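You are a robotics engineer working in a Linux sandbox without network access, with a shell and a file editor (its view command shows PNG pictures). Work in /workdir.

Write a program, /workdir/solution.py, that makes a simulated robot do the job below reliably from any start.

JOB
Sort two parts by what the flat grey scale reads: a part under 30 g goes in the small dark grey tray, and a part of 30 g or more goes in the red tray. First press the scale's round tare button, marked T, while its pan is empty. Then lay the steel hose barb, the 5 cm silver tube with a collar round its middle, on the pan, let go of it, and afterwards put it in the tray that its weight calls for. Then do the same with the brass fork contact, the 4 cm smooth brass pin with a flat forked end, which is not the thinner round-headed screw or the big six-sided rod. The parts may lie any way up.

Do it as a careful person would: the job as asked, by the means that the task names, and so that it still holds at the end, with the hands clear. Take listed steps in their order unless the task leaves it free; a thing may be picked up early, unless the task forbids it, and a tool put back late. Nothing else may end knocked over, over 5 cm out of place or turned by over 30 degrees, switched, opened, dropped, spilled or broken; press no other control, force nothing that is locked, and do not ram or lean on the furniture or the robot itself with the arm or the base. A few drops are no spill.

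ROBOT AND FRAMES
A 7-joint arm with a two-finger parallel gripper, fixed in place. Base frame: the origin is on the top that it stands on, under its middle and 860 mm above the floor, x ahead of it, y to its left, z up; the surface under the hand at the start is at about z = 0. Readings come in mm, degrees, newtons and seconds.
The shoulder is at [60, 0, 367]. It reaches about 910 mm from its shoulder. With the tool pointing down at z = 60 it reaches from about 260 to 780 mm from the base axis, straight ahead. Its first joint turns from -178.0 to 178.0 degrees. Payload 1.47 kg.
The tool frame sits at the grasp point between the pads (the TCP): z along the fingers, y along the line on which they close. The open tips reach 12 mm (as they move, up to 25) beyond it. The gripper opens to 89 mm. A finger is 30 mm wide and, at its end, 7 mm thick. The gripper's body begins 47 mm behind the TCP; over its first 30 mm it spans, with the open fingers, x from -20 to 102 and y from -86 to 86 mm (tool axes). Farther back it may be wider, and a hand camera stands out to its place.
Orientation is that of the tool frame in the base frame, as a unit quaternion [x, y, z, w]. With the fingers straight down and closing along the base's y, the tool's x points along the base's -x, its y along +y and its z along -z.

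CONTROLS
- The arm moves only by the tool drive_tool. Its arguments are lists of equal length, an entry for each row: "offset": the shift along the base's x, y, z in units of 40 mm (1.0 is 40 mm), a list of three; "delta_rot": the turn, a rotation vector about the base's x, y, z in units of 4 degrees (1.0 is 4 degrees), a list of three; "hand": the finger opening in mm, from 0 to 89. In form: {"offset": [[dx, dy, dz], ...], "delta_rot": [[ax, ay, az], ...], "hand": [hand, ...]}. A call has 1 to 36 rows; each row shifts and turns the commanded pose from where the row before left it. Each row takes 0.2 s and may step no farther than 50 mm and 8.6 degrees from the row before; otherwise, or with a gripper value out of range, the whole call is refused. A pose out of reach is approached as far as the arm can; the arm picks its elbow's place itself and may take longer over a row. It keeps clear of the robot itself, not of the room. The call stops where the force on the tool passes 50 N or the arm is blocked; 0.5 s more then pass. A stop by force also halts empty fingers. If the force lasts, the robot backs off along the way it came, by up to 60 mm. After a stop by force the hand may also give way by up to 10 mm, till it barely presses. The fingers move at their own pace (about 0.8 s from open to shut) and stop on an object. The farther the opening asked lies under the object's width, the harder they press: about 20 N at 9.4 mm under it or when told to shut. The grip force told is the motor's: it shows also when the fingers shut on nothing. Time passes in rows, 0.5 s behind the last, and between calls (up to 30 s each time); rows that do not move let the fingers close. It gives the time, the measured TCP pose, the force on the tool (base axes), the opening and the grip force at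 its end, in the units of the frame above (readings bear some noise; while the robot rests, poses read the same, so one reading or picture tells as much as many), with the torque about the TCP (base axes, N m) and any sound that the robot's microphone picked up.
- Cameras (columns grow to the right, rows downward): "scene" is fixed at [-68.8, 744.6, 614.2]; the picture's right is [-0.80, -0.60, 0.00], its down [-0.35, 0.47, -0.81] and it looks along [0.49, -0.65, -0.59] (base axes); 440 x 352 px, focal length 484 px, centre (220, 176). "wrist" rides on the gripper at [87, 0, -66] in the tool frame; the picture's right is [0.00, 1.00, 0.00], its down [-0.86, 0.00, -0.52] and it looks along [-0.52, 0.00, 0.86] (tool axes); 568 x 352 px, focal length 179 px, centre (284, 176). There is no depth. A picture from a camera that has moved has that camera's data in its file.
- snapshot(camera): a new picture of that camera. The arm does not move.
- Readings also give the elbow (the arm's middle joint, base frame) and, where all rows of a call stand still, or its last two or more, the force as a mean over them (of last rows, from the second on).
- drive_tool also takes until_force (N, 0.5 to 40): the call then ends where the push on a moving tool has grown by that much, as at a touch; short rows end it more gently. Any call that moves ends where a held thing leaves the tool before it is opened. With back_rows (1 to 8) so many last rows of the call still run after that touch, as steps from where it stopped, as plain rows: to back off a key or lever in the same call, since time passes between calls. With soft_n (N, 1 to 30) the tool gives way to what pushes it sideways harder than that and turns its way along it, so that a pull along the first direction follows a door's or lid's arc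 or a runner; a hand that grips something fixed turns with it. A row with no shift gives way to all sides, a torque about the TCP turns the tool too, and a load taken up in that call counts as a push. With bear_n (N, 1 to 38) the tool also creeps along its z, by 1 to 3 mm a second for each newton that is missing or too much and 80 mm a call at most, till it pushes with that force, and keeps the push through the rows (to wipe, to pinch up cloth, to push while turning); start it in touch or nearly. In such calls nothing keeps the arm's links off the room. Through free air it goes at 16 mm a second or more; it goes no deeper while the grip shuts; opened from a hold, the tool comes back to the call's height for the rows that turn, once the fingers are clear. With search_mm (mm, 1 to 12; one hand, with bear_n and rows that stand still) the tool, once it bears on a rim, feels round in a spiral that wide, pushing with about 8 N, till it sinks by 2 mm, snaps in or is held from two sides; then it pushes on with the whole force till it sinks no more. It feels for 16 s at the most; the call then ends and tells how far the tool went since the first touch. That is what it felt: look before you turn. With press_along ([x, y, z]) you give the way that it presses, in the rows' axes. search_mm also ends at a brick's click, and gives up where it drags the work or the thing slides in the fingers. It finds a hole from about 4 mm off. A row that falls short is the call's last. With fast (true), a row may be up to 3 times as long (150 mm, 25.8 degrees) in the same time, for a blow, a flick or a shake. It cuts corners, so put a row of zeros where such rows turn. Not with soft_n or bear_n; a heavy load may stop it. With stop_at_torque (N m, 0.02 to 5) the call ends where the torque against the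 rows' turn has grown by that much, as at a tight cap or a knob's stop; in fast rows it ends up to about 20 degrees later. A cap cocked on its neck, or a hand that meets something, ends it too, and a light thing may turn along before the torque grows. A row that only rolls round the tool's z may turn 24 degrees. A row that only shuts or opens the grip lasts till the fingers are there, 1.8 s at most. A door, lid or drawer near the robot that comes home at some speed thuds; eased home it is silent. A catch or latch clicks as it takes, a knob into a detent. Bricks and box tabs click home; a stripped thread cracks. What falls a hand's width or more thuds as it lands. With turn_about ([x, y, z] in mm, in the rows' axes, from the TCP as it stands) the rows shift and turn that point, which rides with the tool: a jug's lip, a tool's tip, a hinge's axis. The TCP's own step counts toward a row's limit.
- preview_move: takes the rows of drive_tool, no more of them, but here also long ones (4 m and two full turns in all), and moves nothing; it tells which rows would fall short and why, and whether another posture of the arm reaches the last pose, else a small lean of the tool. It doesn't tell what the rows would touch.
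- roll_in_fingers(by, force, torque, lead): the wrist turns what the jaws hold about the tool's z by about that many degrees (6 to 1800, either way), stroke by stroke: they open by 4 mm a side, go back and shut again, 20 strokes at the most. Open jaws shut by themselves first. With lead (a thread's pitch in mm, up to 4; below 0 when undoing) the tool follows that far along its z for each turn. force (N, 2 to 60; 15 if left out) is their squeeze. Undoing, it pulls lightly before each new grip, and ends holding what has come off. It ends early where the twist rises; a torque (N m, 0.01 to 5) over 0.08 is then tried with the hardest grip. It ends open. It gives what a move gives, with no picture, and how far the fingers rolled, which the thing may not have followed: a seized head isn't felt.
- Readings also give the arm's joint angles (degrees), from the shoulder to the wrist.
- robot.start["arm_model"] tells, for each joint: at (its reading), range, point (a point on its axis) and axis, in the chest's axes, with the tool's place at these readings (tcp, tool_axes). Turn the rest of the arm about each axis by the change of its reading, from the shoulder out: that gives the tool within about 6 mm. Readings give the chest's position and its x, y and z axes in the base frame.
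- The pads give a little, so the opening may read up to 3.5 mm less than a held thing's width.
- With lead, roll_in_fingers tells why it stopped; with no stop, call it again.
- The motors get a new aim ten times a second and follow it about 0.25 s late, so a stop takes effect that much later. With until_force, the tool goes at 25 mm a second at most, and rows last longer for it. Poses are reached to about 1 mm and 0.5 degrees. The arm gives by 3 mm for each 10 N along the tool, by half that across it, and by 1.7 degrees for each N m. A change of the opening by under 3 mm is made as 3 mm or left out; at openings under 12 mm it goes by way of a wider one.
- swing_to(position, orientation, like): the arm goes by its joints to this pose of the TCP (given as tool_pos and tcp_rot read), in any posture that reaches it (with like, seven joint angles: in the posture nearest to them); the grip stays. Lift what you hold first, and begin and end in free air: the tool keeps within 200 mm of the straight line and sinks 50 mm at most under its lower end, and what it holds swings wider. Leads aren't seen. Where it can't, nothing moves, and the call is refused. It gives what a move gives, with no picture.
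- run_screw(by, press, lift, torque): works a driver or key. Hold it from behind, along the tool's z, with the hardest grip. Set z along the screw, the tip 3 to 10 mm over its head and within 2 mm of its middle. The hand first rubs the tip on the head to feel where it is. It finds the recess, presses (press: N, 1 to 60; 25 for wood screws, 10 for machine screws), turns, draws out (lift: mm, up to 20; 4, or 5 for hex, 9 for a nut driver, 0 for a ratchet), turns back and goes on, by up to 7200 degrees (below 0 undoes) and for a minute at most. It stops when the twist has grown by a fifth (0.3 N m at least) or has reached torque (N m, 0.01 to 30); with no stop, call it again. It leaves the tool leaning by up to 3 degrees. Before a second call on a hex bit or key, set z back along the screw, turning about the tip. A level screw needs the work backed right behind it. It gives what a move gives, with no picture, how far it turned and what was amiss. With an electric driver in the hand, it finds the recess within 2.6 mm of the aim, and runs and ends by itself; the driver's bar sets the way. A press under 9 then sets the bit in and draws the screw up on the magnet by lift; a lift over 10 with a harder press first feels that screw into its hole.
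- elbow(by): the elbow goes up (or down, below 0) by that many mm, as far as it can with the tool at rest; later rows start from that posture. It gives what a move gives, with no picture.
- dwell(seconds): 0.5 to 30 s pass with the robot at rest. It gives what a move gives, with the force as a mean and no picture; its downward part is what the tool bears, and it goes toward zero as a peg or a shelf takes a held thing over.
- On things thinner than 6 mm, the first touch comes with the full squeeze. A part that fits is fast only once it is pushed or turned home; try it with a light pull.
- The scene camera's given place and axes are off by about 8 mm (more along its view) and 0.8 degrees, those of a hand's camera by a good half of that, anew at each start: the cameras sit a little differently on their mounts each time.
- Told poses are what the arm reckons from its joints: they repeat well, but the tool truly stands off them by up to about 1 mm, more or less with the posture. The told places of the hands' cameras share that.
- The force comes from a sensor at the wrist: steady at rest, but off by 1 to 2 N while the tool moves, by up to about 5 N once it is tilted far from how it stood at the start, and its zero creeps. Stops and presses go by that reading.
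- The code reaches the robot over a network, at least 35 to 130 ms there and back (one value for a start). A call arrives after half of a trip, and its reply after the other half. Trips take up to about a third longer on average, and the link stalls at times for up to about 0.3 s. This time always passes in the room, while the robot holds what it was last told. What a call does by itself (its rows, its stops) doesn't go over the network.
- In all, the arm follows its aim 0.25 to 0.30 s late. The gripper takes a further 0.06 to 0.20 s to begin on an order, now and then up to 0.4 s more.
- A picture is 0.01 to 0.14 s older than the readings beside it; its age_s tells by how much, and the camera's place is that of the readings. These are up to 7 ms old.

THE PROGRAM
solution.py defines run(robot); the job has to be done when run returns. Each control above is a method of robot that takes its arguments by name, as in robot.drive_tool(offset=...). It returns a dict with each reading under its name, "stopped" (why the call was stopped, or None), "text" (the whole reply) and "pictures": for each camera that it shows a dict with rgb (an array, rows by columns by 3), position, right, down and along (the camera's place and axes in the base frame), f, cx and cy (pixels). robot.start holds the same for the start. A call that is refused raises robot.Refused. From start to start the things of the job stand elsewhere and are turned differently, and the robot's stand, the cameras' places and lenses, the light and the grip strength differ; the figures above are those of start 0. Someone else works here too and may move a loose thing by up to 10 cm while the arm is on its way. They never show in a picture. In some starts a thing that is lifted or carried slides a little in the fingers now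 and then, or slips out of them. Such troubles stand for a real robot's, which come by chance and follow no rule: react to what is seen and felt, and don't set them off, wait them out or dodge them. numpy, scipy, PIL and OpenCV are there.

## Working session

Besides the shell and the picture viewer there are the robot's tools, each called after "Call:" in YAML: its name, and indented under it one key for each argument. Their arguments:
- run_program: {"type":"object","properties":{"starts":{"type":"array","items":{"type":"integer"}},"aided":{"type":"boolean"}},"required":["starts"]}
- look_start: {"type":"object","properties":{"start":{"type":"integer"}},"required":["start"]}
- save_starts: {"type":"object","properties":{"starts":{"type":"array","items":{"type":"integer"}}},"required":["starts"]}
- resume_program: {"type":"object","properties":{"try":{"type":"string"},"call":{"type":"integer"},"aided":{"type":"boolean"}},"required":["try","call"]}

Start 0 reads:
time: 0.0
tool_pos: [289.1, 301.2, 301.2]
tcp_rot: [0.001, 1.0, 0.0, 0.0]
contact_force: [0.0, 0.0, 0.0]
torque: [0.0, 0.0, 0.0]
width: 88.7
gripper_force: 0.0
joint angles: [44.8, -15.9, 7.5, 137.7, 2.4, 58.2, -129.2]
elbow: [34.0, -16.9, 663.0]
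chest position: [0.0, -0.1, 367.0]
chest axes: [[1.0, 0.0002, 0.0], [-0.0002, 1.0, 0.0], [0.0, 0.0, 1.0]]
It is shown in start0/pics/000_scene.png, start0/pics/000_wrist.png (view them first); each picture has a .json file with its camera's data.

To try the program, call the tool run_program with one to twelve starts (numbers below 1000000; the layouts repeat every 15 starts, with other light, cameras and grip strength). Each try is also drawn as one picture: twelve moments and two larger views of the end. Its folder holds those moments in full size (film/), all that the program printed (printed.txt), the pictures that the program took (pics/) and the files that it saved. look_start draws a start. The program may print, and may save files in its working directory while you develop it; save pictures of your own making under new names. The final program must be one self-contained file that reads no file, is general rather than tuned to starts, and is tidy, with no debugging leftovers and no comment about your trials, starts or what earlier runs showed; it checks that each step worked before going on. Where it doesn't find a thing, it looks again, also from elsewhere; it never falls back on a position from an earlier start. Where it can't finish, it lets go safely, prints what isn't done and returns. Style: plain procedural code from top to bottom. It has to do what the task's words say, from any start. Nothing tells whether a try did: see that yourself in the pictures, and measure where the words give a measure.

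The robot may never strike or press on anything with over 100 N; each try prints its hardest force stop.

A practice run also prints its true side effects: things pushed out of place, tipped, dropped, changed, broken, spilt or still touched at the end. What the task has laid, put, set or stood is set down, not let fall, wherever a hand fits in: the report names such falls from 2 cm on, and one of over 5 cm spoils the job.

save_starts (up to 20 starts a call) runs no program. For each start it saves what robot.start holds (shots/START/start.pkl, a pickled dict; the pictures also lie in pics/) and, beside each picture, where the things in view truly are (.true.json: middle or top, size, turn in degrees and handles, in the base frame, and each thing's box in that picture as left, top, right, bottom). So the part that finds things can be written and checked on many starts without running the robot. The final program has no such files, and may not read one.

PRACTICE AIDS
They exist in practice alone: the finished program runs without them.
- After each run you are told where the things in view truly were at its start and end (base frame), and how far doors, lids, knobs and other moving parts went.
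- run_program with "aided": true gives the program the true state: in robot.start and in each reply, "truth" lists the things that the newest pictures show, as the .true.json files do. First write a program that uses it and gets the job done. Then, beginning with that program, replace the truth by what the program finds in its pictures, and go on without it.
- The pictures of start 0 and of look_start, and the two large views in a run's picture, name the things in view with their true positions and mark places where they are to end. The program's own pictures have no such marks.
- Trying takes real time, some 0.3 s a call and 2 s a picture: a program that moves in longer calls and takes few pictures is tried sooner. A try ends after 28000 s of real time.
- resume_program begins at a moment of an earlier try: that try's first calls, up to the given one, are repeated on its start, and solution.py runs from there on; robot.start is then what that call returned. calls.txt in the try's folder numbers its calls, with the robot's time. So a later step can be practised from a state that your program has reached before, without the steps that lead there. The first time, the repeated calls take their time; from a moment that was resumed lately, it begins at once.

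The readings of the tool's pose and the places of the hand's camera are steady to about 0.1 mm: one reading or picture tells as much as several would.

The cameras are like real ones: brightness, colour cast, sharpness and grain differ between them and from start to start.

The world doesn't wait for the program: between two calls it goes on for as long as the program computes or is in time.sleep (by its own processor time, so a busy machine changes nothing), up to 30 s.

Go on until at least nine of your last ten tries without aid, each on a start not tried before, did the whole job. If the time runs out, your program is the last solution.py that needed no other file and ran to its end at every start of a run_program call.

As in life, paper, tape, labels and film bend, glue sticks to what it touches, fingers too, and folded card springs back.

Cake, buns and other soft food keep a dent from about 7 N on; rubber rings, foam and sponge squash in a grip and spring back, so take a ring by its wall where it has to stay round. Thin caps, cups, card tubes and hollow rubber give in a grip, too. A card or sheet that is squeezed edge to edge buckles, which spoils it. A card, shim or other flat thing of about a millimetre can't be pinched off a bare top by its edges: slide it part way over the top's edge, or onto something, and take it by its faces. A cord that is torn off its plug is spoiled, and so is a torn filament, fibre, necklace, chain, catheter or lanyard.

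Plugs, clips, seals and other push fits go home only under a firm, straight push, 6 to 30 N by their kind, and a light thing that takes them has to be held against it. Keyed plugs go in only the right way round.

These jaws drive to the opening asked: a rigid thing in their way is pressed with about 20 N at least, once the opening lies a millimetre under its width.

```bash
cd /workdir; ls -laR . | head -50; cat start0/pics/*.json; nproc; python3 -c "import numpy, scipy, cv2, PIL; print(numpy.__version__, scipy.__version__, cv2.__version__, PIL.__version__)"; pip list 2>/dev/null
```

```text
.:
total 16
drwxr-xr-x  4 agent agent 4096 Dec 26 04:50 .
drwxr-xr-x 22 root  root  4096 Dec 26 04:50 ..
drwxr-xr-x  2 agent agent 4096 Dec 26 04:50 pics
drwxr-xr-x  3 agent agent 4096 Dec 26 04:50 start0

./pics:
total 8
drwxr-xr-x 2 agent agent 4096 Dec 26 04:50 .
drwxr-xr-x 4 agent agent 4096 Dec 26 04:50 ..

./start0:
total 12
drwxr-xr-x 3 agent agent 4096 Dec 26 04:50 .
drwxr-xr-x 4 agent agent 4096 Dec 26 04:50 ..
drwxr-xr-x 2 agent agent 4096 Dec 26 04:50 pics

./start0/pics:
total 544
drwxr-xr-x 2 agent agent   4096 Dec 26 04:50 .
drwxr-xr-x 3 agent agent   4096 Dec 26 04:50 ..
-rw-r--r-- 1 agent agent    195 Jan  1  1970 000_scene.json
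-rw-r--r-- 1 agent agent 254125 Jan  1  1970 000_scene.png
-rw-r--r-- 1 agent agent    191 Jan  1  1970 000_wrist.json
-rw-r--r-- 1 agent agent 278647 Jan  1  1970 000_wrist.png
{"position": [-68.8, 744.6, 614.2], "right": [-0.7995, -0.6007, 0.0], "down": [-0.3538, 0.4709, -0.8081], "along": [0.4854, -0.6461, -0.589], "f": 483.6, "cx": 220.0, "cy": 176.0, "age_s": 0.082}{"position": [201.3, 301.8, 366.6], "right": [0.0004, 1.0, -0.0007], "down": [0.8571, -0.0, 0.5152], "along": [0.5152, -0.0008, -0.8571], "f": 178.9, "cx": 284.0, "cy": 176.0, "age_s": 0.037}2
2.3.5 1.16.1 4.12.0 12.3.0
```

View /workdir/start0/pics/000_scene.png

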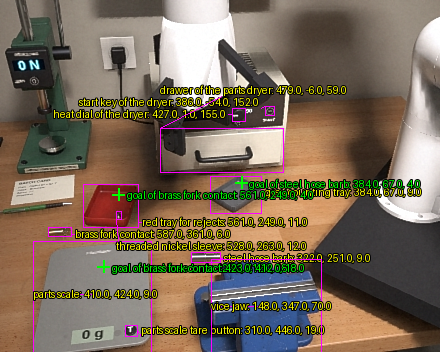

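View /workdir/start0/pics/000_wrist.png

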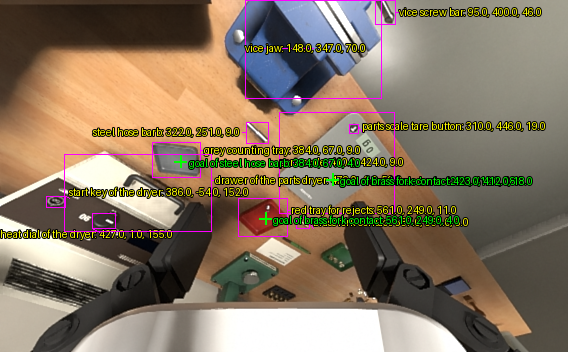

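Call:
save_starts:
  starts: [0,1,2,3,4,5,6,7,8,9,10,11,12,13,14,15,16,17,18,19]

```text
shots/0: start.pkl, pics/000_scene.true.json, pics/000_wrist.true.json
shots/1: start.pkl, pics/000_scene.true.json, pics/000_wrist.true.json
shots/2: start.pkl, pics/000_scene.true.json, pics/000_wrist.true.json
shots/3: start.pkl, pics/000_scene.true.json, pics/000_wrist.true.json
shots/4: start.pkl, pics/000_scene.true.json, pics/000_wrist.true.json
shots/5: start.pkl, pics/000_scene.true.json, pics/000_wrist.true.json
shots/6: start.pkl, pics/000_scene.true.json, pics/000_wrist.true.json
shots/7: start.pkl, pics/000_scene.true.json, pics/000_wrist.true.json
shots/8: start.pkl, pics/000_scene.true.json, pics/000_wrist.true.json
shots/9: start.pkl, pics/000_scene.true.json, pics/000_wrist.true.json
shots/10: start.pkl, pics/000_scene.true.json, pics/000_wrist.true.json
shots/11: start.pkl, pics/000_scene.true.json, pics/000_wrist.true.json
shots/12: start.pkl, pics/000_scene.true.json, pics/000_wrist.true.json
shots/13: start.pkl, pics/000_scene.true.json, pics/000_wrist.true.json
shots/14: start.pkl, pics/000_scene.true.json, pics/000_wrist.true.json
shots/15: start.pkl, pics/000_scene.true.json, pics/000_wrist.true.json
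shots/16: start.pkl, pics/000_scene.true.json, pics/000_wrist.true.json
shots/17: start.pkl, pics/000_scene.true.json, pics/000_wrist.true.json
shots/18: start.pkl, pics/000_scene.true.json, pics/000_wrist.true.json
shots/19: start.pkl, pics/000_scene.true.json, pics/000_wrist.true.json
```

```bash
cd /workdir; ls -R shots/0; cat shots/0/pics/000_scene.true.json; echo; cat shots/0/pics/000_wrist.true.json; python3 -c "
import pickle
d=pickle.load(open('shots/0/start.pkl','rb'))
for k,v in d.items():
    if k=='pictures':
        for c,p in v.items(): print(c,{a:(b if a!='rgb' else b.shape) for a,b in p.items()})
    else: print(k,repr(v))
"
```

```text
shots/0:
pics
start.pkl

shots/0/pics:
000_scene.json
000_scene.png
000_scene.true.json
000_wrist.json
000_wrist.png
000_wrist.true.json
{"time_s": 0.0, "things": [{"name": "parts scale tare button", "centre": [310.0, 446.0, 19.0], "handles": [[310.0, 446.0, 21.0]], "moves": "slides", "axis": [0.0, 0.0, -1.0], "now": -0.0, "shut_open": [0.0, 2.0], "box": [125, 325, 137, 336]}, {"name": "steel hose barb", "centre": [322.0, 251.0, 9.0], "size": [18.0, 18.0, 51.0], "yaw": -135.0, "tilt": 97, "foot_top_z": [-3.0, 21.0], "box": [191, 252, 220, 262]}, {"name": "parts scale pan", "top": [423.0, 412.0, 18.0], "size": [146.0, 140.0], "yaw": -135.0}, {"name": "count tray", "top": [384.0, 67.0, 4.0], "size": [84.0, 64.0], "yaw": -98.0}, {"name": "brass fork contact", "centre": [587.0, 361.0, 6.0], "size": [12.0, 13.0, 40.0], "yaw": -135.0, "tilt": 90, "foot_top_z": [0.0, 12.0], "box": [48, 227, 71, 236]}, {"name": "reject tray", "top": [561.0, 249.0, 4.0], "size": [104.0, 79.0], "yaw": 123.0}, {"name": "vice jaw", "centre": [148.0, 347.0, 70.0], "moves": "slides", "axis": [-0.71, 0.71, 0.0], "now": 0.0, "shut_open": [0.0, 80.0], "box":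 [211, 259, 321, 352]}, {"name": "vice screw bar", "centre": [95.0, 400.0, 46.0], "handles": [[94.0, 401.0, 46.0]], "moves": "turns", "axis": [-0.71, 0.71, 0.0], "pivot": [107.0, 388.0, 46.0], "now": 0.0, "shut_open": [0.0, 200.0]}, {"name": "parts scale", "centre": [410.0, 424.0, 9.0], "size": [170.0, 220.0, 18.0], "yaw": -135.0, "tilt": 0, "foot_top_z": [0.0, 18.0], "box": [33, 241, 151, 352]}, {"name": "heat dial of the dryer", "centre": [427.0, 1.0, 155.0], "handles": [[425.0, 4.0, 155.0]], "moves": "turns", "axis": [0.71, -0.71, 0.0], "pivot": [435.0, -7.0, 155.0], "now": -90.0, "shut_open": [-90.0, 90.0], "box": [232, 108, 245, 121]}, {"name": "threaded nickel sleeve", "centre": [528.0, 263.0, 12.0], "size": [11.0, 10.0, 15.0], "yaw": 143.0, "tilt": 0, "foot_top_z": [4.0, 19.0], "box": [116, 211, 121, 219]}, {"name": "grey counting tray", "centre": [384.0, 67.0, 9.0], "size": [90.0, 70.0, 18.0], "yaw": -98.0, "tilt": 0, "foot_top_z": [0.0, 18.0], "box": [210, 176, 261, 213]}, {"name": "start key of the dryer", "centre": [386.0, -54.0, 152.0], "handles": [[385.0, -53.0, 152.0]], "moves": "slides", "axis": [0.71, -0.71, 0.0], "now": -0.0, "shut_open": [0.0, 2.0], "box": [265, 106, 274, 115]}, {"name": "red tray for rejects", "centre": [561.0, 249.0, 11.0], "size": [110.0, 85.0, 22.0], "yaw": 123.0, "tilt": 0, "foot_top_z": [0.0, 22.0], "box": [83, 184, 138, 227]}, {"name": "drawer of the parts dryer", "centre": [479.0, -6.0, 59.0], "handles": [[426.0, 47.0, 70.0]], "moves": "slides", "axis": [-0.71, 0.71, 0.0], "now": 0.0, "shut_open": [0.0, 160.0], "box": [160, 128, 283, 172]}]}
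{"time_s": 0.0, "things": [{"name": "parts scale tare button", "centre": [310.0, 446.0, 19.0], "handles": [[310.0, 446.0, 21.0]], "moves": "slides", "axis": [0.0, 0.0, -1.0], "now": -0.0, "shut_open": [0.0, 2.0], "box": [349, 124, 358, 133]}, {"name": "steel hose barb", "centre": [322.0, 251.0, 9.0], "size": [18.0, 18.0, 51.0], "yaw": -135.0, "tilt": 97, "foot_top_z": [-3.0, 21.0], "box": [246, 122, 268, 143]}, {"name": "parts scale pan", "top": [423.0, 412.0, 18.0], "size": [146.0, 140.0], "yaw": -135.0}, {"name": "count tray", "top": [384.0, 67.0, 4.0], "size": [84.0, 64.0], "yaw": -98.0}, {"name": "brass fork contact", "centre": [587.0, 361.0, 6.0], "size": [12.0, 13.0, 40.0], "yaw": -135.0, "tilt": 90, "foot_top_z": [0.0, 12.0], "box": [296, 217, 309, 228]}, {"name": "reject tray", "top": [561.0, 249.0, 4.0], "size": [104.0, 79.0], "yaw": 123.0}, {"name": "vice jaw", "centre": [148.0, 347.0, 70.0], "moves": "slides", "axis": [-0.71, 0.71, 0.0], "now": 0.0, "shut_open": [0.0, 80.0], "box": [245, 0, 381, 98]}, {"name": "vice screw bar", "centre": [95.0, 400.0, 46.0], "handles": [[94.0, 401.0, 46.0]], "moves": "turns", "axis": [-0.71, 0.71, 0.0], "pivot": [107.0, 388.0, 46.0], "now": 0.0, "shut_open": [0.0, 200.0], "box": [375, 0, 395, 24]}, {"name": "parts scale", "centre": [410.0, 424.0, 9.0], "size": [170.0, 220.0, 18.0], "yaw": -135.0, "tilt": 0, "foot_top_z": [0.0, 18.0], "box": [279, 112, 394, 213]}, {"name": "heat dial of the dryer", "centre": [427.0, 1.0, 155.0], "handles": [[425.0, 4.0, 155.0]], "moves": "turns", "axis": [0.71, -0.71, 0.0], "pivot": [435.0, -7.0, 155.0], "now": -90.0, "shut_open": [-90.0, 90.0], "box": [92, 213, 115, 228]}, {"name": "threaded nickel sleeve", "centre": [528.0, 263.0, 12.0], "size": [11.0, 10.0, 15.0], "yaw": 143.0, "tilt": 0, "foot_top_z":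 [4.0, 19.0]}, {"name": "grey counting tray", "centre": [384.0, 67.0, 9.0], "size": [90.0, 70.0, 18.0], "yaw": -98.0, "tilt": 0, "foot_top_z": [0.0, 18.0], "box": [152, 142, 200, 177]}, {"name": "start key of the dryer", "centre": [386.0, -54.0, 152.0], "handles": [[385.0, -53.0, 152.0]], "moves": "slides", "axis": [0.71, -0.71, 0.0], "now": -0.0, "shut_open": [0.0, 2.0], "box": [46, 196, 65, 207]}, {"name": "red tray for rejects", "centre": [561.0, 249.0, 11.0], "size": [110.0, 85.0, 22.0], "yaw": 123.0, "tilt": 0, "foot_top_z": [0.0, 22.0], "box": [238, 198, 287, 236]}, {"name": "drawer of the parts dryer", "centre": [479.0, -6.0, 59.0], "handles": [[426.0, 47.0, 70.0]], "moves": "slides", "axis": [-0.71, 0.71, 0.0], "now": 0.0, "shut_open": [0.0, 160.0], "box": [64, 154, 211, 231]}]}stopped None
text 'time: 0.0\ntool_pos: [289.1, 301.2, 301.2]\ntcp_rot: [0.001, 1.0, 0.0, 0.0]\ncontact_force: [0.0, 0.0, 0.0]\ntorque: [0.0, 0.0, 0.0]\nwidth: 88.7\ngripper_force: 0.0\njoint angles: [44.8, -15.9, 7.5, 137.7, 2.4, 58.2, -129.2]\nelbow: [34.0, -16.9, 663.0]\nchest position: [0.0, -0.1, 367.0]\nchest axes: [[1.0, 0.0002, 0.0], [-0.0002, 1.0, 0.0], [0.0, 0.0, 1.0]]'
time 0.0
tool_pos [289.1, 301.2, 301.2]
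tcp_rot [0.001, 1.0, 0.0, 0.0]
contact_force [0.0, 0.0, 0.0]
torque [0.0, 0.0, 0.0]
width 88.7
gripper_force 0.0
joint angles [44.8, -15.9, 7.5, 137.7, 2.4, 58.2, -129.2]
elbow [34.0, -16.9, 663.0]
chest position [0.0, -0.1, 367.0]
chest axes [[1.0, 0.0002, 0.0], [-0.0002, 1.0, 0.0], [0.0, 0.0, 1.0]]
scene {'position': array([-68.8, 744.6, 614.2]), 'right': array([-0.7995, -0.6007,  0.    ]), 'down': array([-0.3538,  0.4709, -0.8081]), 'along': array([ 0.4854, -0.6461, -0.589 ]), 'f': 483.6, 'cx': 220.0, 'cy': 176.0, 'age_s': 0.082, 'rgb': (352, 440, 3)}
wrist {'position': array([201.3, 301.8, 366.6]), 'right': array([ 4.e-04,  1.e+00, -7.e-04]), 'down': array([ 0.8571, -0.    ,  0.5152]), 'along': array([ 5.152e-01, -8.000e-04, -8.571e-01]), 'f': 178.9, 'cx': 284.0, 'cy': 176.0, 'age_s': 0.037, 'rgb': (352, 568, 3)}
arm_model {'at': [44.79, -15.94, 7.51, 137.67, 2.43, 58.18, -129.16], 'range': [[-175.0, 175.0], [-116.0, 118.0], [-175.0, 175.0], [-3.0, 181.0], [-175.0, 175.0], [-95.0, 178.0], [-175.0, 175.0]], 'point': [[60.0, 0.0, 0.0], [60.0, 0.0, 0.0], [2.9, -56.7, 281.8], [33.6, -16.6, 296.1], [241.0, 242.4, 181.2], [241.0, 242.4, 181.2], [289.1, 301.2, 84.1]], 'axis': [[0.0, 0.0, 1.0], [-0.7046, 0.7097, 0.0], [-0.1949, -0.1935, 0.9616], [-0.7877, 0.6151, -0.0359], [0.5376, 0.6577, -0.5276], [-0.7742, 0.6329, 0.0001], [-0.0003, -0.0002, -1.0]], 'slides': [False, False, False, False, False, False, False], 'tcp': [289.1, 301.2, -65.7], 'tool_axes': [[-1.0, 0.0018, 0.0003], [0.0018, 1.0, -0.0002], [-0.0003, -0.0002, -1.0]]}
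```

```bash
cd /workdir; mkdir -p my; cat > my/mont.py <<'E'
import sys, pickle, numpy as np
from PIL import Image, ImageDraw
def mont(ims, cols, out, labels=None):
    w=max(i.width for i in ims); h=max(i.height for i in ims)
    rows=(len(ims)+cols-1)//cols
    M=Image.new('RGB',(w*cols,h*rows))
    for k,i in enumerate(ims):
        M.paste(i,((k%cols)*w,(k//cols)*h))
        if labels: ImageDraw.Draw(M).text(((k%cols)*w+3,(k//cols)*h+3),str(labels[k]),fill=(255,255,0))
    M.save(out)
if __name__=='__main__':
    for cam in ('scene','wrist'):
        ims=[Image.fromarray(pickle.load(open(f'shots/{s}/start.pkl','rb'))['pictures'][cam]['rgb']) for s in range(16)]
        mont(ims[:8],4 if cam=='scene' else 3,f'my/{cam}_a.png',range(8))
        mont(ims[8:],4 if cam=='scene' else 3,f'my/{cam}_b.png',range(8,16))
E
python3 my/mont.py
python3 - <<'E'
import json,pickle
for s in range(20):
    d=pickle.load(open(f'/workdir/shots/{s}/start.pkl','rb'))
    T={}
    for c in('scene','wrist'):
        for t in json.load(open(f'/workdir/shots/{s}/pics/000_{c}.true.json'))['things']: T[t['name']]=t
    print(s,d['tool_pos'],d['tcp_rot'],d['joint angles'],d['pictures']['scene']['position'],d['pictures']['scene']['f'],d['pictures']['wrist']['f'])
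    for n,t in T.items():
        if any(k in n for k in('dryer','vice screw','count tray','reject tray')): continue
        print('    ',n,t.get('centre',t.get('top')),t.get('size'),t.get('yaw'),t.get('tilt'))
E
```

```text
0 [289.1, 301.2, 301.2] [0.001, 1.0, 0.0, 0.0] [44.8, -15.9, 7.5, 137.7, 2.4, 58.2, -129.2] [-68.8 744.6 614.2] 483.6 178.9
     parts scale tare button [310.0, 446.0, 19.0] None None None
     steel hose barb [322.0, 251.0, 9.0] [18.0, 18.0, 51.0] -135.0 97
     parts scale pan [423.0, 412.0, 18.0] [146.0, 140.0] -135.0 None
     brass fork contact [587.0, 361.0, 6.0] [12.0, 13.0, 40.0] -135.0 90
     vice jaw [148.0, 347.0, 70.0] None None None
     parts scale [410.0, 424.0, 9.0] [170.0, 220.0, 18.0] -135.0 0
     threaded nickel sleeve [528.0, 263.0, 12.0] [11.0, 10.0, 15.0] 143.0 0
     grey counting tray [384.0, 67.0, 9.0] [90.0, 70.0, 18.0] -98.0 0
     red tray for rejects [561.0, 249.0, 11.0] [110.0, 85.0, 22.0] 123.0 0
1 [512.9, -24.4, 230.0] [0.001, 1.0, 0.001, 0.0] [97.4, -43.6, -91.2, 125.2, -49.6, 64.5, -147.4] [ 54.5 670.1 715. ] 422.7 178.9
     parts scale tare button [310.0, 446.0, 19.0] None None None
     steel hose barb [322.0, 251.0, 9.0] [18.0, 18.0, 51.0] -135.0 97
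     parts scale pan [423.0, 412.0, 18.0] [146.0, 140.0] -135.0 None
     brass fork contact [587.0, 361.0, 6.0] [12.0, 13.0, 40.0] -135.0 90
     red tray for rejects [638.0, 141.0, 11.0] [110.0, 85.0, 22.0] -38.0 0
     grey counting tray [358.0, 132.0, 9.0] [90.0, 70.0, 18.0] -37.0 0
     lever of the compression tester [819.0, 110.0, 335.0] None None None
2 [447.8, 165.5, 302.2] [0.0, 1.0, 0.0, 0.0] [102.3, -28.0, -71.5, 127.9, -29.5, 64.8, -133.4] [-339.2  427.9  633.6] 483.6 178.9
     parts scale tare button [310.0, 446.0, 19.0] None None None
     steel hose barb [322.0, 251.0, 9.0] [18.0, 18.0, 51.0] -135.0 97
     parts scale pan [423.0, 412.0, 18.0] [146.0, 140.0] -135.0 None
     brass fork contact [587.0, 361.0, 6.0] [12.0, 13.0, 40.0] -135.0 90
     red tray for rejects [501.0, 252.0, 11.0] [110.0, 85.0, 22.0] -54.0 0
     grey counting tray [309.0, 91.0, 9.0] [90.0, 70.0, 18.0] 133.0 0
     zero key of the tester [770.0, 228.0, 217.0] None None None
     ram of the tester [810.0, 195.0, 238.0] None None None
     lever of the compression tester [819.0, 110.0, 335.0] None None None
3 [533.4, -5.5, 223.2] [0.001, 1.0, 0.001, -0.001] [-74.5, 41.9, 83.0, 121.4, -48.0, 62.8, -146.8] [-132.9  648.1  537.1] 460.1 178.9
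     parts scale tare button [346.0, 482.0, 19.0] None None None
     steel hose barb [357.0, 286.0, 9.0] [18.0, 18.0, 51.0] -135.0 97
     parts scale pan [458.0, 447.0, 18.0] [146.0, 140.0] -135.0 None
     brass fork contact [622.0, 396.0, 6.0] [12.0, 13.0, 40.0] -135.0 90
     threaded nickel sleeve [465.0, 203.0, 12.0] [11.0, 10.0, 15.0] -4.0 0
     grey counting tray [618.0, 205.0, 9.0] [90.0, 70.0, 18.0] 135.0 0
     red tray for rejects [429.0, 197.0, 11.0] [110.0, 85.0, 22.0] -24.0 0
4 [331.5, 181.6, 231.9] [0.0, 1.0, 0.0, 0.0] [54.2, -21.1, -20.8, 153.6, -10.1, 46.7, -138.3] [866.9 546.5 653.5] 388.4 178.9
     parts scale tare button [310.0, 446.0, 19.0] None None None
     steel hose barb [322.0, 251.0, 9.0] [18.0, 18.0, 51.0] -135.0 97
     parts scale pan [423.0, 412.0, 18.0] [146.0, 140.0] -135.0 None
     brass fork contact [587.0, 361.0, 6.0] [12.0, 13.0, 40.0] -135.0 90
     grey counting tray [383.0, 84.0, 9.0] [90.0, 70.0, 18.0] -172.0 0
     vice jaw [148.0, 347.0, 70.0] None None None
     parts scale [410.0, 424.0, 9.0] [170.0, 220.0, 18.0] -135.0 0
     red tray for rejects [622.0, 191.0, 11.0] [110.0, 85.0, 22.0] -116.0 0
     threaded nickel sleeve [627.0, 155.0, 12.0] [11.0, 10.0, 15.0] -96.0 0
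5 [523.3, 108.0, 236.8] [0.001, 1.0, 0.0, 0.001] [-60.9, 38.4, 83.2, 120.7, -44.1, 62.4, -135.4] [556.8 734.6 702.1] 378.4 178.9
     parts scale tare button [310.0, 446.0, 19.0] None None None
     steel hose barb [322.0, 251.0, 9.0] [18.0, 18.0, 51.0] -135.0 97
     parts scale pan [423.0, 412.0, 18.0] [146.0, 140.0] -135.0 None
     brass fork contact [587.0, 361.0, 6.0] [12.0, 13.0, 40.0] -135.0 90
     grey counting tray [436.0, 128.0, 9.0] [90.0, 70.0, 18.0] -159.0 0
     threaded nickel sleeve [610.0, 171.0, 12.0] [11.0, 10.0, 15.0] -83.0 0
     red tray for rejects [598.0, 204.0, 11.0] [110.0, 85.0, 22.0] -103.0 0
     zero key of the tester [770.0, 228.0, 217.0] None None None
     ram of the tester [810.0, 194.0, 238.0] None None None
     bottom second small parts cabinet drawer [688.0, -110.0, 419.0] None None None
6 [272.9, 271.2, 300.3] [0.0, 1.0, 0.0, 0.0] [44.0, -22.9, 7.3, 143.8, 3.3, 59.0, -130.9] [778.7 583.3 706.2] 405.1 178.9
     parts scale tare button [275.0, 411.0, 19.0] None None None
     steel hose barb [286.0, 215.0, 9.0] [18.0, 18.0, 51.0] -135.0 97
     parts scale pan [387.0, 376.0, 18.0] [146.0, 140.0] -135.0 None
     brass fork contact [551.0, 325.0, 6.0] [12.0, 13.0, 40.0] -135.0 90
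     vice jaw [113.0, 311.0, 70.0] None None None
     parts scale [375.0, 389.0, 9.0] [170.0, 220.0, 18.0] -135.0 0
     grey counting tray [325.0, 105.0, 9.0] [90.0, 70.0, 18.0] -22.0 0
7 [89.7, 499.8, 211.0] [0.0, 1.0, -0.001, 0.0] [79.8, 14.5, 7.1, 119.2, -2.4, 46.5, -91.7] [868.1 382.9 647. ] 395.4 178.9
     parts scale tare button [275.0, 411.0, 19.0] None None None
     steel hose barb [286.0, 215.0, 9.0] [18.0, 18.0, 51.0] -135.0 97
     parts scale pan [387.0, 376.0, 18.0] [146.0, 140.0] -135.0 None
     brass fork contact [551.0, 325.0, 6.0] [12.0, 13.0, 40.0] -135.0 90
     vice jaw [113.0, 311.0, 70.0] None None None
     parts scale [375.0, 389.0, 9.0] [170.0, 220.0, 18.0] -135.0 0
8 [177.1, 493.2, 255.4] [-0.001, 1.0, -0.001, 0.0] [70.2, 11.6, 6.7, 115.0, -1.7, 53.6, -102.2] [880.7 637.3 621.5] 393.8 178.9
     parts scale tare button [346.0, 482.0, 19.0] None None None
     steel hose barb [357.0, 286.0, 9.0] [18.0, 18.0, 51.0] -135.0 97
     parts scale pan [458.0, 447.0, 18.0] [146.0, 140.0] -135.0 None
     brass fork contact [622.0, 396.0, 6.0] [12.0, 13.0, 40.0] -135.0 90
     vice jaw [183.0, 382.0, 70.0] None None None
     parts scale [445.0, 460.0, 9.0] [170.0, 220.0, 18.0] -135.0 0
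9 [532.6, 32.5, 226.9] [0.0, 1.0, 0.001, 0.0] [-70.2, 42.7, 84.0, 121.1, -48.6, 63.8, -141.9] [202.5 836.9 573.6] 420.4 178.9
     parts scale tare button [275.0, 411.0, 19.0] None None None
     steel hose barb [286.0, 215.0, 9.0] [18.0, 18.0, 51.0] -135.0 97
     parts scale pan [387.0, 376.0, 18.0] [146.0, 140.0] -135.0 None
     brass fork contact [552.0, 325.0, 6.0] [12.0, 13.0, 40.0] -135.0 90
     red tray for rejects [523.0, 180.0, 11.0] [110.0, 85.0, 22.0] 33.0 0
     ram of the tester [774.0, 159.0, 238.0] None None None
     lever of the compression tester [784.0, 74.0, 335.0] None None None
     threaded nickel sleeve [538.0, 213.0, 12.0] [11.0, 10.0, 15.0] 53.0 0
10 [215.1, 310.3, 202.3] [0.0, 1.0, 0.0, 0.0] [56.9, -11.5, 6.7, 152.0, 2.2, 39.5, -118.2] [816.4 496.9 660.6] 387.4 178.9
     parts scale tare button [275.0, 411.0, 19.0] None None None
     steel hose barb [286.0, 215.0, 9.0] [18.0, 18.0, 51.0] -135.0 97
     parts scale pan [387.0, 376.0, 18.0] [146.0, 140.0] -135.0 None
     brass fork contact [551.0, 325.0, 6.0] [12.0, 13.0, 40.0] -135.0 90
     vice jaw [113.0, 311.0, 70.0] None None None
     parts scale [375.0, 389.0, 9.0] [170.0, 220.0, 18.0] -135.0 0
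     grey counting tray [348.0, 164.0, 9.0] [90.0, 70.0, 18.0] -21.0 0
     threaded nickel sleeve [529.0, 193.0, 12.0] [11.0, 10.0, 15.0] 124.0 0
     red tray for rejects [556.0, 168.0, 11.0] [110.0, 85.0, 22.0] 104.0 0
11 [258.9, 461.3, 244.0] [0.0, 1.0, 0.0, 0.0] [60.8, 11.7, 6.2, 116.9, -1.6, 51.5, -112.2] [924.9 272.3 684.2] 403.0 178.9
     parts scale tare button [310.0, 446.0, 19.0] None None None
     steel hose barb [322.0, 251.0, 9.0] [18.0, 18.0, 51.0] -135.0 97
     parts scale pan [423.0, 412.0, 18.0] [146.0, 140.0] -135.0 None
     brass fork contact [587.0, 361.0, 6.0] [12.0, 13.0, 40.0] -135.0 90
     vice jaw [148.0, 347.0, 70.0] None None None
     parts scale [410.0, 424.0, 9.0] [170.0, 220.0, 18.0] -135.0 0
     grey counting tray [468.0, 214.0, 9.0] [90.0, 70.0, 18.0] -45.0 0
12 [238.0, 383.8, 235.2] [0.003, 1.0, 0.0, 0.001] [59.8, -1.5, 5.4, 134.9, 0.1, 46.5, -114.6] [588.1 700.  703.5] 370.6 178.9
     parts scale tare button [275.0, 411.0, 19.0] None None None
     steel hose barb [286.0, 215.0, 9.0] [18.0, 18.0, 51.0] -135.0 97
     parts scale pan [387.0, 376.0, 18.0] [146.0, 140.0] -135.0 None
     brass fork contact [551.0, 325.0, 6.0] [12.0, 13.0, 40.0] -135.0 90
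     vice jaw [113.0, 311.0, 70.0] None None None
     parts scale [375.0, 389.0, 9.0] [170.0, 220.0, 18.0] -135.0 0
     red tray for rejects [497.0, 248.0, 11.0] [110.0, 85.0, 22.0] -129.0 0
     grey counting tray [298.0, 35.0, 9.0] [90.0, 70.0, 18.0] -150.0 0
13 [263.6, 398.4, 243.6] [0.0, 1.0, 0.0, 0.0] [57.0, 2.0, 6.0, 129.2, -0.3, 48.7, -116.9] [987.3 328.9 560.4] 428.9 178.9
     parts scale tare button [310.0, 446.0, 19.0] None None None
     steel hose barb [322.0, 251.0, 9.0] [18.0, 18.0, 51.0] -135.0 97
     parts scale pan [423.0, 412.0, 18.0] [146.0, 140.0] -135.0 None
     brass fork contact [587.0, 361.0, 6.0] [12.0, 13.0, 40.0] -135.0 90
     vice jaw [148.0, 347.0, 70.0] None None None
     parts scale [410.0, 424.0, 9.0] [170.0, 220.0, 18.0] -135.0 0
     threaded nickel sleeve [471.0, 246.0, 12.0] [11.0, 10.0, 15.0] 139.0 0
     grey counting tray [391.0, 145.0, 9.0] [90.0, 70.0, 18.0] -89.0 0
     red tray for rejects [503.0, 230.0, 11.0] [110.0, 85.0, 22.0] 119.0 0
14 [128.1, 431.5, 232.8] [-0.001, 1.0, 0.0, 0.0] [75.9, 1.2, 5.1, 132.2, -0.1, 46.6, -98.9] [319.5 956.3 602.2] 426.7 178.9
     parts scale tare button [310.0, 517.0, 19.0] None None None
     steel hose barb [322.0, 321.0, 9.0] [18.0, 18.0, 51.0] -135.0 97
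     parts scale pan [423.0, 482.0, 18.0] [146.0, 140.0] -135.0 None
     brass fork contact [587.0, 431.0, 6.0] [12.0, 13.0, 40.0] -135.0 90
     vice jaw [148.0, 418.0, 70.0] None None None
     parts scale [410.0, 495.0, 9.0] [170.0, 220.0, 18.0] -135.0 0
     grey counting tray [434.0, 198.0, 9.0] [90.0, 70.0, 18.0] 56.0 0
15 [288.9, 403.4, 261.1] [-0.001, 1.0, 0.0, 0.0] [53.5, 3.4, 7.0, 124.4, -0.5, 52.3, -119.2] [760.9  69.4 803.4] 417.5 178.9
     parts scale tare button [310.0, 446.0, 19.0] None None None
     steel hose barb [322.0, 251.0, 9.0] [18.0, 18.0, 51.0] -135.0 97
     parts scale pan [423.0, 412.0, 18.0] [146.0, 140.0] -135.0 None
     brass fork contact [587.0, 361.0, 6.0] [12.0, 13.0, 40.0] -135.0 90
     vice jaw [148.0, 347.0, 70.0] None None None
     parts scale [410.0, 424.0, 9.0] [170.0, 220.0, 18.0] -135.0 0
     threaded nickel sleeve [528.0, 263.0, 12.0] [11.0, 10.0, 15.0] 143.0 0
     red tray for rejects [561.0, 249.0, 11.0] [110.0, 85.0, 22.0] 123.0 0
     grey counting tray [384.0, 67.0, 9.0] [90.0, 70.0, 18.0] -98.0 0
16 [449.3, 288.8, 304.3] [0.0, 1.0, 0.0, 0.0] [25.7, 4.2, 11.1, 115.9, -0.9, 60.0, -142.7] [839.5 158.8 811.2] 387.0 178.9
     parts scale tare button [310.0, 446.0, 19.0] None None None
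     steel hose barb [322.0, 251.0, 9.0] [18.0, 18.0, 51.0] -135.0 97
     parts scale pan [423.0, 412.0, 18.0] [146.0, 140.0] -135.0 None
     brass fork contact [587.0, 361.0, 6.0] [12.0, 13.0, 40.0] -135.0 90
     parts scale [410.0, 424.0, 9.0] [170.0, 220.0, 18.0] -135.0 0
     zero key of the tester [770.0, 228.0, 217.0] None None None
     grey counting tray [358.0, 132.0, 9.0] [90.0, 70.0, 18.0] -37.0 0
     ram of the tester [810.0, 195.0, 238.0] None None None
     red tray for rejects [638.0, 141.0, 11.0] [110.0, 85.0, 22.0] -38.0 0
     vice jaw [148.0, 347.0, 70.0] None None None
     pen [684.0, 342.0, 5.0] [142.0, 12.0, 10.0] -131.0 0
17 [460.5, 42.7, 266.1] [-0.001, 1.0, 0.0, 0.001] [85.5, -32.5, -73.3, 134.5, -36.0, 61.3, -145.8] [854.2 220.3 761.7] 423.0 178.9
     parts scale tare button [310.0, 446.0, 19.0] None None None
     steel hose barb [322.0, 251.0, 9.0] [18.0, 18.0, 51.0] -135.0 97
     parts scale pan [423.0, 412.0, 18.0] [146.0, 140.0] -135.0 None
     brass fork contact [587.0, 361.0, 6.0] [12.0, 13.0, 40.0] -135.0 90
     grey counting tray [309.0, 91.0, 9.0] [90.0, 70.0, 18.0] 133.0 0
     threaded nickel sleeve [534.0, 240.0, 12.0] [11.0, 10.0, 15.0] -34.0 0
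     red tray for rejects [501.0, 252.0, 11.0] [110.0, 85.0, 22.0] -54.0 0
     zero key of the tester [770.0, 228.0, 217.0] None None None
     ram of the tester [810.0, 195.0, 238.0] None None None
18 [164.7, 444.2, 299.6] [0.0, 1.0, 0.001, 0.0] [70.4, -0.9, 6.3, 122.7, 0.1, 58.2, -103.3] [593.  765.2 712.1] 381.5 178.9
     parts scale tare button [346.0, 482.0, 19.0] None None None
     steel hose barb [357.0, 286.0, 9.0] [18.0, 18.0, 51.0] -135.0 97
     parts scale pan [458.0, 447.0, 18.0] [146.0, 140.0] -135.0 None
     brass fork contact [622.0, 396.0, 6.0] [12.0, 13.0, 40.0] -135.0 90
     vice jaw [183.0, 382.0, 70.0] None None None
     parts scale [445.0, 460.0, 9.0] [170.0, 220.0, 18.0] -135.0 0
19 [457.8, 71.0, 284.7] [0.0, 1.0, 0.0, 0.001] [87.8, -32.7, -70.2, 132.6, -34.4, 64.1, -142.5] [ 83.1 750.7 666.9] 445.2 178.9
     parts scale tare button [310.0, 446.0, 19.0] None None None
     steel hose barb [322.0, 251.0, 9.0] [18.0, 18.0, 51.0] -135.0 97
     parts scale pan [423.0, 412.0, 18.0] [146.0, 140.0] -135.0 None
     brass fork contact [587.0, 361.0, 6.0] [12.0, 13.0, 40.0] -135.0 90
     grey counting tray [383.0, 84.0, 9.0] [90.0, 70.0, 18.0] -172.0 0
     red tray for rejects [622.0, 191.0, 11.0] [110.0, 85.0, 22.0] -116.0 0
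     zero key of the tester [770.0, 228.0, 217.0] None None None
     lever of the compression tester [819.0, 110.0, 335.0] None None None
     ram of the tester [810.0, 195.0, 238.0] None None None
```

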